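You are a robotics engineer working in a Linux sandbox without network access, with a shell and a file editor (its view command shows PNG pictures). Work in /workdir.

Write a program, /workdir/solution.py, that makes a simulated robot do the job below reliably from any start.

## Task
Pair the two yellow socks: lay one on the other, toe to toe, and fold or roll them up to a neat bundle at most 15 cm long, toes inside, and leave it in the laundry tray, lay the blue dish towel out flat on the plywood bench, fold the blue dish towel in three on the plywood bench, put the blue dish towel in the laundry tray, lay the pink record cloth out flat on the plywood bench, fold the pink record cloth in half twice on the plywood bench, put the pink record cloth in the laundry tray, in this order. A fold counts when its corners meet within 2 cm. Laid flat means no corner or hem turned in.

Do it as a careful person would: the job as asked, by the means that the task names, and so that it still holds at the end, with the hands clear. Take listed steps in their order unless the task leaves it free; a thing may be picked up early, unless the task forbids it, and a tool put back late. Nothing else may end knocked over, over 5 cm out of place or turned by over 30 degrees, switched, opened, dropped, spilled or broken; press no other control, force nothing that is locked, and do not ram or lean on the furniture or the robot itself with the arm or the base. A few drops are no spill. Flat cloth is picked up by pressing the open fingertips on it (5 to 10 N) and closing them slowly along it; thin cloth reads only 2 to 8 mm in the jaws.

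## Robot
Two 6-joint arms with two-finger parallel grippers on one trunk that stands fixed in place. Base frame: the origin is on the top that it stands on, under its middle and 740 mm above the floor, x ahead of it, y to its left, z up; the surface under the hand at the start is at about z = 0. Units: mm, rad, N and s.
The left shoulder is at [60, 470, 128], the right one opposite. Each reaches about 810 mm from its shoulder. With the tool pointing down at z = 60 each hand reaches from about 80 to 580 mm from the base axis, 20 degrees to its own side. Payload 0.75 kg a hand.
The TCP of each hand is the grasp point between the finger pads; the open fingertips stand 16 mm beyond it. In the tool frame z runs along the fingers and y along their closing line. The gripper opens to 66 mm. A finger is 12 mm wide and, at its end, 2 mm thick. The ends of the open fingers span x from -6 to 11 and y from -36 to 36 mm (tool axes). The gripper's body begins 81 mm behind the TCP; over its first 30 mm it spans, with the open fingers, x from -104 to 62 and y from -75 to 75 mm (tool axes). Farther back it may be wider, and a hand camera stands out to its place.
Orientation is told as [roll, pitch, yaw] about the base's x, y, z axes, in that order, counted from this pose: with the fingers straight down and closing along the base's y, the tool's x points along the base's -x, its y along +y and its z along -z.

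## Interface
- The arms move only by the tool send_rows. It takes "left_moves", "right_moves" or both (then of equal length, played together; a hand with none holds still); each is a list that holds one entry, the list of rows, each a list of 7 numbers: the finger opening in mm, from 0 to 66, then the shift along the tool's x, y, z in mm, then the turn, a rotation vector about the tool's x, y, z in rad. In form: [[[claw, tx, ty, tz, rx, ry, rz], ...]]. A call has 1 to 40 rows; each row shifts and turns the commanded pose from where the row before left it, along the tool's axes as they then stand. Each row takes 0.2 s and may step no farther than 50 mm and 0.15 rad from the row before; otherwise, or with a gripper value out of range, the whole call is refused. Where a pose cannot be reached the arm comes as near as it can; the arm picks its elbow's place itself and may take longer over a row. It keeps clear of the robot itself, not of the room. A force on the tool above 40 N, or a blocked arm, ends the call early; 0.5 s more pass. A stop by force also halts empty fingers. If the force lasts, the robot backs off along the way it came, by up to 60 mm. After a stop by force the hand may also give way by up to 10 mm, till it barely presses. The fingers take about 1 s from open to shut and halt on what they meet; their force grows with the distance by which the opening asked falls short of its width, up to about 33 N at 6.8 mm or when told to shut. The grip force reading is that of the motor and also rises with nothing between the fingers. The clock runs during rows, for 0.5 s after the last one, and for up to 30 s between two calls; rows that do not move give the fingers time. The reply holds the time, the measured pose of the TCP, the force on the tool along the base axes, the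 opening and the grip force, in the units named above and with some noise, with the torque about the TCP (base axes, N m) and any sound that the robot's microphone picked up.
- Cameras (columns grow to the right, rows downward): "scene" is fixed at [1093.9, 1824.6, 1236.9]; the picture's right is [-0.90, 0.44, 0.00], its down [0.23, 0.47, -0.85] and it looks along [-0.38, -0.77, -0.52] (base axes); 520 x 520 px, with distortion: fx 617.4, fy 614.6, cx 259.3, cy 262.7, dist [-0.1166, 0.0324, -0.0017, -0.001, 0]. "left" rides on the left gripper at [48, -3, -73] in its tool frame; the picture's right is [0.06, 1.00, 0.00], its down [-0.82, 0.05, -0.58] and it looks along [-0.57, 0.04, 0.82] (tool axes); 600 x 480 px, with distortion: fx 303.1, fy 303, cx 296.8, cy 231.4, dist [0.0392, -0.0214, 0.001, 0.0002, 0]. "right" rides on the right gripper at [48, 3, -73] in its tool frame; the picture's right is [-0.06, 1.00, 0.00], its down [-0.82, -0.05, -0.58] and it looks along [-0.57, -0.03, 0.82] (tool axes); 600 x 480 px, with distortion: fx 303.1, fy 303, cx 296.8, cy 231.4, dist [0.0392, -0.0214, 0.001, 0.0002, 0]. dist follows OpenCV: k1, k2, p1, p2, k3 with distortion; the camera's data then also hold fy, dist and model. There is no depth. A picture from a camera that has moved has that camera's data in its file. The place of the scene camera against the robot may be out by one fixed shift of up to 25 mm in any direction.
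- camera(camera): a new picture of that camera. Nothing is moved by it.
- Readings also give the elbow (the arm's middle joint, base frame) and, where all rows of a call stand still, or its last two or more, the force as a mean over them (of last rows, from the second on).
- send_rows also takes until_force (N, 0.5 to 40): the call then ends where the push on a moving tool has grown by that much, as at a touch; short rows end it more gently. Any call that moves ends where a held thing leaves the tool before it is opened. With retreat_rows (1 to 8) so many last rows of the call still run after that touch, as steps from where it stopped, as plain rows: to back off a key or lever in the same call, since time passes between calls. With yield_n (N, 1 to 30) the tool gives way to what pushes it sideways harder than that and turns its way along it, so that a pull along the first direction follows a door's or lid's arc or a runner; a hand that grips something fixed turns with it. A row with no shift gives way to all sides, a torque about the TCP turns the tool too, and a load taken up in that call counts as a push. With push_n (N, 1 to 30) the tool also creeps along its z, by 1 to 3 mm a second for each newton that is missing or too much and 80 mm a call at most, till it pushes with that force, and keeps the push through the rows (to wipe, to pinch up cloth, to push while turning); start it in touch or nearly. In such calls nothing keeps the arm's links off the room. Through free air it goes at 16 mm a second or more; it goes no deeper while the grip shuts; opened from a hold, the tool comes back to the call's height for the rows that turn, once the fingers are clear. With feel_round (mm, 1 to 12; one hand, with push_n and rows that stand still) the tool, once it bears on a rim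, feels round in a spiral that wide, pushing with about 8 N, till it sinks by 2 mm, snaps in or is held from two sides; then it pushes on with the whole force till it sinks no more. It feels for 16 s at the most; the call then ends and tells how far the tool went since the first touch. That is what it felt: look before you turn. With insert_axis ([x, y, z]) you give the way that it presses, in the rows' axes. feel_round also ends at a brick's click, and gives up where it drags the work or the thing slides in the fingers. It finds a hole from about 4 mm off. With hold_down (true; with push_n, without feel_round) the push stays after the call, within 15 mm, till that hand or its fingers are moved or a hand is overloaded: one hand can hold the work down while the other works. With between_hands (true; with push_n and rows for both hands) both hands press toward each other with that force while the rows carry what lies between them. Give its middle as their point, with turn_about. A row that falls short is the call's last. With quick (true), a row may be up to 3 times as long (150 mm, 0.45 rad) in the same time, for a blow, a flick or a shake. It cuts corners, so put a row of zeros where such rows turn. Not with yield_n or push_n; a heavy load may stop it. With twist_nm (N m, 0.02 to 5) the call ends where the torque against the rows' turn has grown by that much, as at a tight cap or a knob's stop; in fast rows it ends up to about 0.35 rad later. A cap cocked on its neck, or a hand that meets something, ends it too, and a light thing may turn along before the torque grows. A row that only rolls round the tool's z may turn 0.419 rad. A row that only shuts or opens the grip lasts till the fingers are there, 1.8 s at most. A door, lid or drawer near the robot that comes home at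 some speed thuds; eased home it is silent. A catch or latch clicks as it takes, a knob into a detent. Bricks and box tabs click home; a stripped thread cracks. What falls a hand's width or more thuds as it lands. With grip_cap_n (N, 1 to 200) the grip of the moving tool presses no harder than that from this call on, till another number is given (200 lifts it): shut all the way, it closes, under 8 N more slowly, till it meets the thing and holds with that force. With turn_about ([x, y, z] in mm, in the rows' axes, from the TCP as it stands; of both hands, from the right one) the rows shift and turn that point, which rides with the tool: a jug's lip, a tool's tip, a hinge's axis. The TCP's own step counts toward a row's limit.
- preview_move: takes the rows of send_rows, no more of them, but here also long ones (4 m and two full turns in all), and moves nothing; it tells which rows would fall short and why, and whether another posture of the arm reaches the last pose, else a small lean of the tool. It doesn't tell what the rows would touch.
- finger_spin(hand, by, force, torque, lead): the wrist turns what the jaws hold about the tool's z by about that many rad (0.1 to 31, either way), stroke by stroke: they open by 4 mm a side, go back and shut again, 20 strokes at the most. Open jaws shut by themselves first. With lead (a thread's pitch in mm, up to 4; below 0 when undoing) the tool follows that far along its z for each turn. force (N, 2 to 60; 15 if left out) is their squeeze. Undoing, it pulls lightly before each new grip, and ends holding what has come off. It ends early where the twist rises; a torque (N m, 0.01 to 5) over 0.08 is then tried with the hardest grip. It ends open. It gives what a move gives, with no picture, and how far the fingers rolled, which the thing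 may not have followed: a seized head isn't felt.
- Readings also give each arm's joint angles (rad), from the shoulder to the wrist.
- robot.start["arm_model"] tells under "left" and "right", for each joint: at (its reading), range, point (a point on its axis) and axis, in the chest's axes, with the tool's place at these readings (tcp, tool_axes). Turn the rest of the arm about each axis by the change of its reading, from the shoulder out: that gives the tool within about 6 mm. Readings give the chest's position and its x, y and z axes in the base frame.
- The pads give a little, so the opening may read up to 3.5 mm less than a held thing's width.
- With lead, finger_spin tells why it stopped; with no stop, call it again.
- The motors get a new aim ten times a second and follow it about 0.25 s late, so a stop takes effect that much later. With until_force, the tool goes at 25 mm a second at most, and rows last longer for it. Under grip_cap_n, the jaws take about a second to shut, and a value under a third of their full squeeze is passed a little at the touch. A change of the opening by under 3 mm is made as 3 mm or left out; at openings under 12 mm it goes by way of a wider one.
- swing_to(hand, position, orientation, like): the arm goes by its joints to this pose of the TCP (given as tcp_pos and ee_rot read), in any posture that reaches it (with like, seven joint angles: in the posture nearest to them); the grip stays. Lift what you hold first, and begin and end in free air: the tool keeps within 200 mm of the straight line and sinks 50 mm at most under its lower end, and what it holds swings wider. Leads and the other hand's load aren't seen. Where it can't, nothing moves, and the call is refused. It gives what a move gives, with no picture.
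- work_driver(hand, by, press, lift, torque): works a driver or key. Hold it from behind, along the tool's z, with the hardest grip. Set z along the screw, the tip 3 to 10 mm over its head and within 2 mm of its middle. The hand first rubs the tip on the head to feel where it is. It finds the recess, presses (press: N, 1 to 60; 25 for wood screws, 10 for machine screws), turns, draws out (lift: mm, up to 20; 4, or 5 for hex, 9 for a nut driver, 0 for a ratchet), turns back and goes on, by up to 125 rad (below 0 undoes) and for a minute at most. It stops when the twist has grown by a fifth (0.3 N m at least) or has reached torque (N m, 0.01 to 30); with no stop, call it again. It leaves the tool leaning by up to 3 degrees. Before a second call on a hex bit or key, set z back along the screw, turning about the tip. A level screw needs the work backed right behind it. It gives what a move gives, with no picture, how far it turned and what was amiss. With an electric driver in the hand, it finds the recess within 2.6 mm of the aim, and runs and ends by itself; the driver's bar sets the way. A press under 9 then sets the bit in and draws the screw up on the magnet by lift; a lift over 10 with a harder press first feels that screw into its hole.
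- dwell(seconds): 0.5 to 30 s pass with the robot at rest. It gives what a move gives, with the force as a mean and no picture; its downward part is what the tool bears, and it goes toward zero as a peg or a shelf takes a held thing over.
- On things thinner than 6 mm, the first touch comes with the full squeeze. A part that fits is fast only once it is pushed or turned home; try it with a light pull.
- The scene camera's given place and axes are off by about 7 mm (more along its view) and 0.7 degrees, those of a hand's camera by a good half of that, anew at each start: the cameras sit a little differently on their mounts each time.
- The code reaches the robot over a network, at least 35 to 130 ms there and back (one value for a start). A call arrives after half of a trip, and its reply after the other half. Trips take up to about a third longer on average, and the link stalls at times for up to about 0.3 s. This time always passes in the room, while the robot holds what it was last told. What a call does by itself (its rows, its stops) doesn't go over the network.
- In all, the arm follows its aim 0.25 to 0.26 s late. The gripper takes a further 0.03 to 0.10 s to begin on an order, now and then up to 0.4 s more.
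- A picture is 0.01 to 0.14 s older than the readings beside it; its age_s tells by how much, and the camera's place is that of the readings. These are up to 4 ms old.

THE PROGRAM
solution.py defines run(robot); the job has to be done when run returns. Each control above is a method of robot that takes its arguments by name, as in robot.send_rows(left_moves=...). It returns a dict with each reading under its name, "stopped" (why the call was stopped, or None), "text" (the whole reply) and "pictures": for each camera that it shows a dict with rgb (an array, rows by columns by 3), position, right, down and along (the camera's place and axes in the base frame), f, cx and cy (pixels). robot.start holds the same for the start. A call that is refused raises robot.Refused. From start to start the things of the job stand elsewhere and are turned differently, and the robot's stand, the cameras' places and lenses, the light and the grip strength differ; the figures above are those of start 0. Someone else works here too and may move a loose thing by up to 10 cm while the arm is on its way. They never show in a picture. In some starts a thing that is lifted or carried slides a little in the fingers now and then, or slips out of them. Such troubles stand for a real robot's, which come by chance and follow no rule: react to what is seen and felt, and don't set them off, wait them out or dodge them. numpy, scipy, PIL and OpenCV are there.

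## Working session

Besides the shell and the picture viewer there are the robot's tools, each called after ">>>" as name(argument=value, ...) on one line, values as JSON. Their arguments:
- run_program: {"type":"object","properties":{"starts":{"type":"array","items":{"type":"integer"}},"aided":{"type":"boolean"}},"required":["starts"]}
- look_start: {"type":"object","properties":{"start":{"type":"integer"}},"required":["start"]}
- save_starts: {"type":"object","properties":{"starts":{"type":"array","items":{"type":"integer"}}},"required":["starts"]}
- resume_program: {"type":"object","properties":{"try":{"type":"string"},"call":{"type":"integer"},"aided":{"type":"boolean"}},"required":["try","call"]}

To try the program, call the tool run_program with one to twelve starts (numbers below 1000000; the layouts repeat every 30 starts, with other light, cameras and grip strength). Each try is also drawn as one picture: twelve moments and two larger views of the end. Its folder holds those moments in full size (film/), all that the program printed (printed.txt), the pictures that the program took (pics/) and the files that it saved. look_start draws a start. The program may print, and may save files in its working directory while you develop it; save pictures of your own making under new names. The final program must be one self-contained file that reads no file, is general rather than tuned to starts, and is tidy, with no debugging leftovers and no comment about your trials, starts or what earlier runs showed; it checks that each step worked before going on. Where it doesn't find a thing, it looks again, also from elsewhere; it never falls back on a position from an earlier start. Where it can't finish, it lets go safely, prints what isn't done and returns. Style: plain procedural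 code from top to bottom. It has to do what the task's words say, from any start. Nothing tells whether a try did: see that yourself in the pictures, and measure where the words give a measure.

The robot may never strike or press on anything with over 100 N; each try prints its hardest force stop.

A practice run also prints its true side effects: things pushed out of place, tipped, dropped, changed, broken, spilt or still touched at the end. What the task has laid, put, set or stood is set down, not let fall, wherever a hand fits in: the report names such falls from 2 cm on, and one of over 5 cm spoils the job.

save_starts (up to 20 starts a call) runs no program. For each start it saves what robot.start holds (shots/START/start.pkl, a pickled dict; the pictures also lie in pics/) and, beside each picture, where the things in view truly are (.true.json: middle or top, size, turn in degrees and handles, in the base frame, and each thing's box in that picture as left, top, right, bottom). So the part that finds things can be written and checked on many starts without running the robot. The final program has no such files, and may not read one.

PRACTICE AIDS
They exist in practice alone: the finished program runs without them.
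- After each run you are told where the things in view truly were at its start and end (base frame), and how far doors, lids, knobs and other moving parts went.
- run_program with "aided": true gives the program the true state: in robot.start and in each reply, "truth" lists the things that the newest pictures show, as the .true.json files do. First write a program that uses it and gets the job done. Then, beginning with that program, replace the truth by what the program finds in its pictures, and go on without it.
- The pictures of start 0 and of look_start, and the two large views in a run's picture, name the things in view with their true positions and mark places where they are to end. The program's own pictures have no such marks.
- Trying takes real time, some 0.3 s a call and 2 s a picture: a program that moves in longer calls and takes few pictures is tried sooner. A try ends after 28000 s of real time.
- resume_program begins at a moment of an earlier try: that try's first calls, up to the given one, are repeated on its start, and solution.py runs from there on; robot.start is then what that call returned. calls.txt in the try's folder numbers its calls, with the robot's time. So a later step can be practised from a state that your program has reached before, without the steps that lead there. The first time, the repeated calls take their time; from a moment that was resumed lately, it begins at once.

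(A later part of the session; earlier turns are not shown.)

```bash
cd /workdir; ls dev; wc -l dev/*.py; ls runs | tail -20; cat dev/a_arm.py dev/b_cam.py
```

```text
a_arm.py
b_cam.py
ba.py
ba1.pkl
ba10.pkl
ba3.pkl
ba5.pkl
ba7.pkl
ba9.pkl
base0.py
base1.py
build.py
c_hand.py
cal2.py
d_see.py
dry.py
e_cloth.py
f_sock.py
g_run.py
mont.py
mos.py
off.py
old1
old_c_hand.py
old_x4_solution.py
ov.py
ov2.py
pk.py
r1.py
r2.py
r3.py
ref.json
ref1.pkl
ref10.pkl
ref3.pkl
ref5.pkl
ref7.pkl
ref9.pkl
res.sh
t1.py
t2.py
t3.py
t4.py
t5.py
t6.py
t7.py
tips.py
views.py
x1.py
x2.py
x3.py
x4.py
x5.py
x6.py
x7.py
x_common.py
z_dev.py
   248 dev/a_arm.py
   139 dev/b_cam.py
    94 dev/ba.py
    37 dev/base0.py
    98 dev/base1.py
     9 dev/build.py
   405 dev/c_hand.py
    68 dev/cal2.py
   206 dev/d_see.py
    50 dev/dry.py
   229 dev/e_cloth.py
   214 dev/f_sock.py
    23 dev/g_run.py
    11 dev/mont.py
    25 dev/mos.py
    27 dev/off.py
   157 dev/old_c_hand.py
   839 dev/old_x4_solution.py
    26 dev/ov.py
     9 dev/ov2.py
     6 dev/pk.py
    28 dev/r1.py
    24 dev/r2.py
    20 dev/r3.py
    23 dev/t1.py
    18 dev/t2.py
    13 dev/t3.py
    18 dev/t4.py
    33 dev/t5.py
    12 dev/t6.py
    15 dev/t7.py
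    23 dev/tips.py
    22 dev/views.py
    29 dev/x1.py
    39 dev/x2.py
   104 dev/x3.py
   151 dev/x4.py
    19 dev/x5.py
     9 dev/x6.py
     8 dev/x7.py
    37 dev/x_common.py
    32 dev/z_dev.py
  3597 total
013_start5
013_start6
013_start7
013_start8
013_start9
014_start0
015_start0
016_start2
017_start0
017_start1
017_start11
017_start13
017_start2
017_start20
017_start3
017_start4
017_start5
017_start6
017_start7
017_start8
import numpy as np
import cv2
from scipy import ndimage
from scipy.spatial.transform import Rotation

# ---------------------------------------------------------------- the arms

HANDS = ('left', 'right')
SIDE = {'left': 1.0, 'right': -1.0}
UPPER_ARM, ELBOW_BEND, FOREARM, HAND = 305.94, 0.1974, 300.0, 199.7
DOWN = np.diag([-1.0, 1.0, -1.0])
TIP = np.array([3.0, 0.0, 16.0])
OPEN = 66.0

S = {}


class GiveUp(Exception):
    """A step cannot be finished."""


def vec(*values):
    return np.array(values, float)


def norm(v):
    return float(np.linalg.norm(v))


def unit(v):
    return np.asarray(v, float) / (norm(v) + 1e-9)


def heading(angle):
    return vec(np.cos(angle), np.sin(angle))


def angle_of(v):
    return float(np.arctan2(v[1], v[0]))


def across(v):
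    return vec(-v[1], v[0])


def cross(a, b):
    return a[..., 0] * b[..., 1] - a[..., 1] * b[..., 0]


def wrap(angle):
    return (angle + np.pi) % (2 * np.pi) - np.pi


def turned(v, angle):
    return rot_z(angle)[:2, :2] @ v


def rot_z(a):
    c, s = np.cos(a), np.sin(a)
    return np.array([[c, -s, 0], [s, c, 0], [0, 0, 1.0]])


def rot_y(a):
    c, s = np.cos(a), np.sin(a)
    return np.array([[c, 0, s], [0, 1.0, 0], [-s, 0, c]])


def rot_vec(v):
    return cv2.Rodrigues(np.asarray(v, float))[0]


def forward(hand, q):
    """Place and axes of the TCP for six joint angles."""
    turn = rot_z(q[0])
    fore = turn @ rot_y(q[1] + q[2])
    axes = fore @ rot_z(q[3]) @ rot_y(q[4]) @ rot_z(q[5])
    upper = (turn @ rot_y(q[1] + ELBOW_BEND))[:, 2]
    return S['shoulder'][hand] + UPPER_ARM * upper + FOREARM * fore[:, 2] + HAND * axes[:, 2], axes


def inverse(hand, tcp, axes):
    """Joint angles for a TCP pose, or None where the wrist is out of reach."""
    w = tcp - HAND * axes[:, 2] - S['shoulder'][hand]
    d = norm(w)
    if not 100 < d < UPPER_ARM + FOREARM - 2:
        return None
    turn, slope = np.arctan2(w[1], w[0]), np.arctan2(np.hypot(w[0], w[1]), w[2])
    lift = slope - np.arccos((UPPER_ARM ** 2 + d * d - FOREARM ** 2) / (2 * UPPER_ARM * d)) - ELBOW_BEND
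    fore = slope + np.arccos((FOREARM ** 2 + d * d - UPPER_ARM ** 2) / (2 * FOREARM * d))
    m = (rot_z(turn) @ rot_y(fore)).T @ axes
    return vec(turn, lift, fore - lift, np.arctan2(m[1, 2], m[0, 2]),
               np.arccos(np.clip(m[2, 2], -1, 1)), np.arctan2(m[2, 1], -m[2, 0]))


def joint_readings(hand):
    q = np.array(S['last'][hand + '_joint angles'], float)[[0, 1, 3, 4, 5, 6]]
    q[[0, 3, 5]] *= -SIDE[hand]
    return q


def read_pose(hand):
    last = S['last']
    return vec(*last[hand + '_tcp_pos']), Rotation.from_euler('xyz', last[hand + '_ee_rot']).as_matrix() @ DOWN


# A pose is [x, y, z, yaw, lean x, lean y]: where the fingertips are, which way the hand's camera
# faces, and how far (rad) the fingers tilt from straight down toward +x and +y.

def pose(xy, z, yaw, lean=(0, 0)):
    return vec(xy[0], xy[1], z, yaw, lean[0], lean[1])


def raised(p, z):
    return pose(p, z, p[3], p[4:])


def shifted(p, by):
    return pose(p[:2] + by, p[2], p[3], p[4:])


def frame_of(p):
    axes = rot_vec([p[5], -p[4], 0]) @ rot_z(p[3]) @ DOWN
    return p[:3] - axes @ TIP, axes


def backed(p, by):
    """A pose drawn back along the fingers."""
    return p - np.r_[by * frame_of(p)[1][:, 2], 0, 0, 0]


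def pose_of(hand, tcp, axes):
    z = axes[:, 2]
    lean = unit(z[:2]) * np.arccos(np.clip(-z[2], -1, 1))
    level = rot_vec([lean[1], -lean[0], 0]).T @ axes
    tip = tcp + axes @ TIP
    out = bearing(hand, tip)
    return pose(tip, tip[2], out + wrap(angle_of(-level[:, 0]) - out), lean)


def bearing(hand, xy):
    """The direction from a hand's shoulder to a place."""
    return angle_of(np.asarray(xy[:2]) - S['shoulder'][hand][:2])


def distance(hand, xy):
    return norm(np.asarray(xy[:2]) - S['shoulder'][hand][:2])


def motor_angles(hand, p):
    """What the motors must read for the fingertips to be truly at a pose; None if they cannot."""
    q = inverse(hand, *frame_of(p))
    if q is None:
        return None
    q = q - S['error'][hand][:6]
    fits = -1.7 < q[1] < 1.2 and 0.45 < q[2] < 3.0 and abs(q[3]) < 1.6 and 0.15 < q[4] < 2.16 and abs(q[5]) < 3.02
    return q if fits else None


def within_reach(hand, p, way=None, most=1.5):
    """The pose with as little further lean (along `way`, else outward) as brings it in reach, or None."""
    way = heading(bearing(hand, p)) if way is None else way
    for extra in np.arange(0, most, 0.03):
        trial = p + np.r_[0, 0, 0, 0, way * extra]
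        if motor_angles(hand, trial) is not None:
            return trial
    return None


def where(hand):
    """The true pose of the fingertips, from the motors and the calibration."""
    return pose_of(hand, *forward(hand, joint_readings(hand) + S['error'][hand][:6]))


def motor_frame(hand, p):
    """What the TCP must read for the fingertips to be at a pose, leaning more if need be; None if out of reach."""
    near = within_reach(hand, p)
    return None if near is None else forward(hand, motor_angles(hand, near))


def step_between(a, b):
    return np.r_[a[1].T @ (b[0] - a[0]), cv2.Rodrigues(a[1].T @ b[1])[0].ravel()]


def split(a, b, parts):
    """The step from one frame to another, as so many rows."""
    turn = step_between(a, b)[3:] / parts
    frames = [(a[0] + (b[0] - a[0]) * k / parts, a[1] @ rot_vec(turn * k)) for k in range(parts + 1)]
    return [step_between(u, v) for u, v in zip(frames, frames[1:])]


def move(*legs, **options):
    """Plays legs one after the other; returns False if they are out of reach or the robot stopped on the way.

    A leg is a dict: under a hand's name its next pose, 'grip' the openings by hand,
    'speed' in mm/s and 'rows' the least number of rows.
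    """
    hands = [h for h in HANDS if any(h in leg or h in leg.get('grip', {}) for leg in legs)]
    if any(leg.get('speed', 0) > 245 for leg in legs):
        options['quick'] = True
    longest, widest = (148, 0.44) if 'quick' in options else (49, 0.147)
    rows = {h: [] for h in hands}
    aim, sent, grip = dict(S['aim']), dict(S['sent']), dict(S['grip'])
    for leg in legs:
        goal = {h: leg.get(h, aim[h]) for h in hands}
        opening = {h: leg.get('grip', {}).get(h, grip[h]) for h in hands}
        way = max(norm(goal[h][:3] - aim[h][:3]) for h in hands)
        turn = max(norm(goal[h][3:] - aim[h][3:]) for h in hands)
        count = int(max(leg.get('rows', 1), np.ceil(way / (0.2 * leg.get('speed', 230))), np.ceil(1.1 * turn / widest)))
        for share in np.arange(1, count + 1) / count:
            frame = {h: motor_frame(h, aim[h] + share * (goal[h] - aim[h])) if h in leg else sent[h] for h in hands}
            if None in frame.values():
                log('RES unreachable', aim, goal)  #DEV
                return False
            steps = [step_between(sent[h], frame[h]) for h in hands]
            parts = 1 + int(max(max(norm(s[:3]) / longest, norm(s[3:]) / widest) for s in steps))
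            for h in hands:
                width = grip[h] + share * (opening[h] - grip[h])
                rows[h] += [np.round(np.r_[width, s], 6).tolist() for s in split(sent[h], frame[h], parts)]
                sent[h] = frame[h]
        aim.update(goal)
        grip.update(opening)
    for first in range(0, len(rows[hands[0]]), 40):
        S['last'] = S['robot'].send_rows(**{h + '_moves': [rows[h][first:first + 40]] for h in hands}, **options)
        trace_move(hands, sent, len(rows[hands[0]]))  #DEV
        if S['last']['stopped'] or 'out of reach' in S['last']['text']:
            for h in hands:
                take_stock(h, 0 in (S['grip'][h], grip[h]))
            return False
    S['aim'], S['sent'], S['grip'] = aim, sent, grip
    return True


def take_stock(hand, told_to_shut=False):
    """Starts the bookkeeping of commands anew from the readings."""
    S['aim'][hand], S['sent'][hand] = where(hand), read_pose(hand)
    opening = S['last'][hand + '_opening']
    S['grip'][hand] = 0.0 if told_to_shut and opening < 24 else float(np.clip(opening, 0.1, OPEN))


def begin(robot):
    S.clear()
    S.update(robot=robot, last=robot.start, aim={}, sent={}, grip={}, doubted=False,
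             floor={h: 2.0 for h in HANDS}, error={h: np.zeros(12) for h in HANDS})
    chest = vec(*robot.start['chest position'])
    S['shoulder'] = {h: chest + robot.start['arm_model'][h]['point'][1] for h in HANDS}
    for hand in HANDS:
        take_stock(hand)


# ---------------------------------------------------------------- the hand cameras

FINGER_CORNERS = np.array([[8.1, -33.5, 16], [8.1, 33.5, 16]])
FINGER_OUTLINES = [[[0, 212], [200, 150], [212, 210], [100, 480], [0, 480]],
                   [[600, 212], [380, 150], [368, 210], [465, 480], [600, 480]]]


def snap(hand):
    """A picture from a hand, with the joint angles and the camera's mount."""
    data = S['robot'].camera(camera=hand)
    trace_snap(hand, data)  #DEV
    data = data['pictures'][hand]
    tcp, axes = read_pose(hand)
    q = inverse(hand, tcp, axes)
    return dict(hand=hand, rgb=np.array(data['rgb']), q=joint_readings(hand) if q is None else q,
                lens=np.array([[data['f'], 0, data['cx']], [0, data['fy'], data['cy']], [0, 0, 1]]),
                dist=np.array(data['dist'], float), seat=axes.T @ (vec(*data['position']) - tcp),
                facing=axes.T @ np.array([data['right'], data['down'], data['along']], float).T)


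def camera_pose(pic, error=None):
    """True place and axes of a picture's camera. The error: six joint offsets, mount shift, mount turn."""
    error = S['error'][pic['hand']] if error is None else error
    tcp, axes = forward(pic['hand'], pic['q'] + error[:6])
    return tcp + axes @ (pic['seat'] + error[6:9]), axes @ rot_vec(error[9:]) @ pic['facing']


def rays(pic, pixels):
    flat = cv2.undistortPoints(np.asarray(pixels, float).reshape(-1, 1, 2), pic['lens'], pic['dist'])[:, 0]
    flat = np.c_[flat, np.ones(len(flat))]
    return flat / np.linalg.norm(flat, axis=1)[:, None]


def project(pic, points):
    """Pixels of points in the base frame; far outside the picture for points that are not in view."""
    place, axes = camera_pose(pic)
    local = (np.asarray(points, np.float32) - place.astype(np.float32)) @ axes.astype(np.float32)
    depth = np.maximum(local[..., 2], 1)
    x, y = local[..., 0] / depth, local[..., 1] / depth
    k1, k2, p1, p2, k3 = (float(v) for v in pic['dist'])
    r = np.minimum(x * x + y * y, 2.5)
    gain = 1 + r * (k1 + r * (k2 + r * k3))
    u = (x * gain + 2 * p1 * x * y + p2 * (r + 2 * x * x)) * float(pic['lens'][0, 0]) + float(pic['lens'][0, 2])
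    v = (y * gain + 2 * p2 * x * y + p1 * (r + 2 * y * y)) * float(pic['lens'][1, 1]) + float(pic['lens'][1, 2])
    return np.where(r < 2.5, u, -99).astype(np.float32), np.where(r < 2.5, v, -99).astype(np.float32)


def find_fingers(pics):
    """The corners of the open fingertips, and the pixels that the fingers leave free."""
    grey = np.sort([cv2.GaussianBlur(cv2.cvtColor(p['rgb'], cv2.COLOR_RGB2GRAY), (0, 0), 0.7) for p in pics], 0)[-2]
    free = np.full(grey.shape, 255, np.uint8)
    corners = []
    for sign, left, outline in ((1, 140, FINGER_OUTLINES[0]), (-1, 350, FINGER_OUTLINES[1])):
        window = grey[140:240, left:left + 100]
        y, x = np.nonzero(window < cv2.threshold(window, 0, 255, cv2.THRESH_OTSU)[0])
        best = np.argsort(sign * x - 1.5 * y)[-3:]
        corners.append([x[best].mean() + left, y[best].mean() + 140])
        cv2.fillPoly(free, [np.array(outline)], 0)
    return np.array(corners), free


def matched_rays(pics):
    """Pairs of rays to the same feature, for every two pictures."""
    sift = cv2.SIFT_create(1000, contrastThreshold=0.02)
    found = []
    for pic in pics:
        grey = (255 * (cv2.cvtColor(pic['rgb'], cv2.COLOR_RGB2GRAY) / 255) ** 0.6).astype(np.uint8)
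        keys, marks = sift.detectAndCompute(cv2.GaussianBlur(grey, (0, 0), 0.6), S['free'][pic['hand']])
        found.append((rays(pic, [k.pt for k in keys]), np.sqrt(marks / marks.sum(1)[:, None])) if len(keys) > 9 else None)
    pairs = []
    for i, a in enumerate(found):
        for j, b in enumerate(found[:i]):
            if a is None or b is None:
                continue
            likeness = a[1] @ b[1].T
            best = likeness.argmax(1)
            top = 1 - np.partition(likeness, -2, axis=1)[:, -2:]
            good = np.nonzero((top[:, 1] < 0.6 * top[:, 0]) & (likeness.argmax(0)[best] == np.arange(len(best))))[0]
            if len(good) >= 5:
                good = good[::1 + len(good) // 50]
                pairs.append((i, j, a[0][good], b[0][best[good]]))
    return pairs


def calibrate(pics):
    """Finds the joint offsets and camera mounts under which the pictures agree with each other."""
    corners = {}
    S['free'] = {}
    for hand in HANDS:
        corners[hand], S['free'][hand] = find_fingers([p for p in pics if p['hand'] == hand])
    pairs = matched_rays(pics)
    spread = np.r_[np.tile([0.01, 0.005, 0.005, 0.035, 0.03, 0.045] + [4] * 3 + [0.005] * 3, 2), [0.004] * 6 * len(pics)]
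    x = np.zeros(len(spread))
    for sweep in range(12):
        scale = max(0.7, 12 * 0.65 ** sweep)
        normal, slope = np.diag(1 / spread ** 2), x / spread ** 2
        cameras, chains = [], []
        for i, pic in enumerate(pics):
            first, own = 12 * HANDS.index(pic['hand']), slice(24 + 6 * i, 30 + 6 * i)
            error = x[first:first + 12] + np.r_[x[own], np.zeros(6)]
            place, axes = camera_pose(pic, error)
            chain = np.zeros((6, len(x)))
            for k, nudge in enumerate(np.eye(12) * 1e-5):
                moved, tilted = camera_pose(pic, error + nudge)
                chain[:, first + k] = np.r_[moved - place, (tilted @ axes.T)[[2, 0, 1], [1, 2, 0]]] / 1e-5
            chain[:, own] = chain[:, first:first + 6]
            cameras.append((place, axes))
            chains.append(chain)
        for i, j, a, b in pairs:
            a, b, base = a @ cameras[i][1].T, b @ cameras[j][1].T, cameras[j][0] - cameras[i][0]
            way = unit(base)
            na, nb = np.cross(way, a), np.cross(b, way)
            size = np.sqrt((na * na + nb * nb).sum(1) + 1e-9)[:, None] / pics[i]['lens'][0, 0]
            skew = np.cross(a, b) / size
            miss = skew @ way
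            shift = (skew - miss[:, None] * way) / norm(base)
            part = np.c_[-shift, np.cross(a, nb) / size, shift, np.cross(b, na) / size]
            weight = 1 / (scale * (1 + (miss / scale) ** 2)) ** 2
            chain = np.vstack([chains[i], chains[j]])
            normal += chain.T @ (part.T @ (part * weight[:, None])) @ chain
            slope += chain.T @ (part.T @ (weight * miss))
        for n, hand in enumerate(HANDS):
            pic, mount = next(p for p in pics if p['hand'] == hand), slice(12 * n + 6, 12 * n + 12)
            miss = finger_miss(pic, corners[hand], x[mount])
            part = np.array([finger_miss(pic, corners[hand], x[mount] + d) - miss for d in np.eye(6) * 1e-5]).T / 1e-5
            normal[mount, mount] += part.T @ part
            slope[mount] += part.T @ miss
        x -= np.linalg.solve(normal, slope)
    for n, hand in enumerate(HANDS):
        S['error'][hand] = x[12 * n:12 * n + 12]
        S['aim'][hand] = where(hand)


def finger_miss(pic, corners, mount):
    seen = rays(pic, corners)
    due = (FINGER_CORNERS - pic['seat'] - mount[:3]) @ rot_vec(mount[3:]) @ pic['facing']
    return (due[:, :2] / due[:, 2:] - seen[:, :2] / seen[:, 2:]).ravel() * 200
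```

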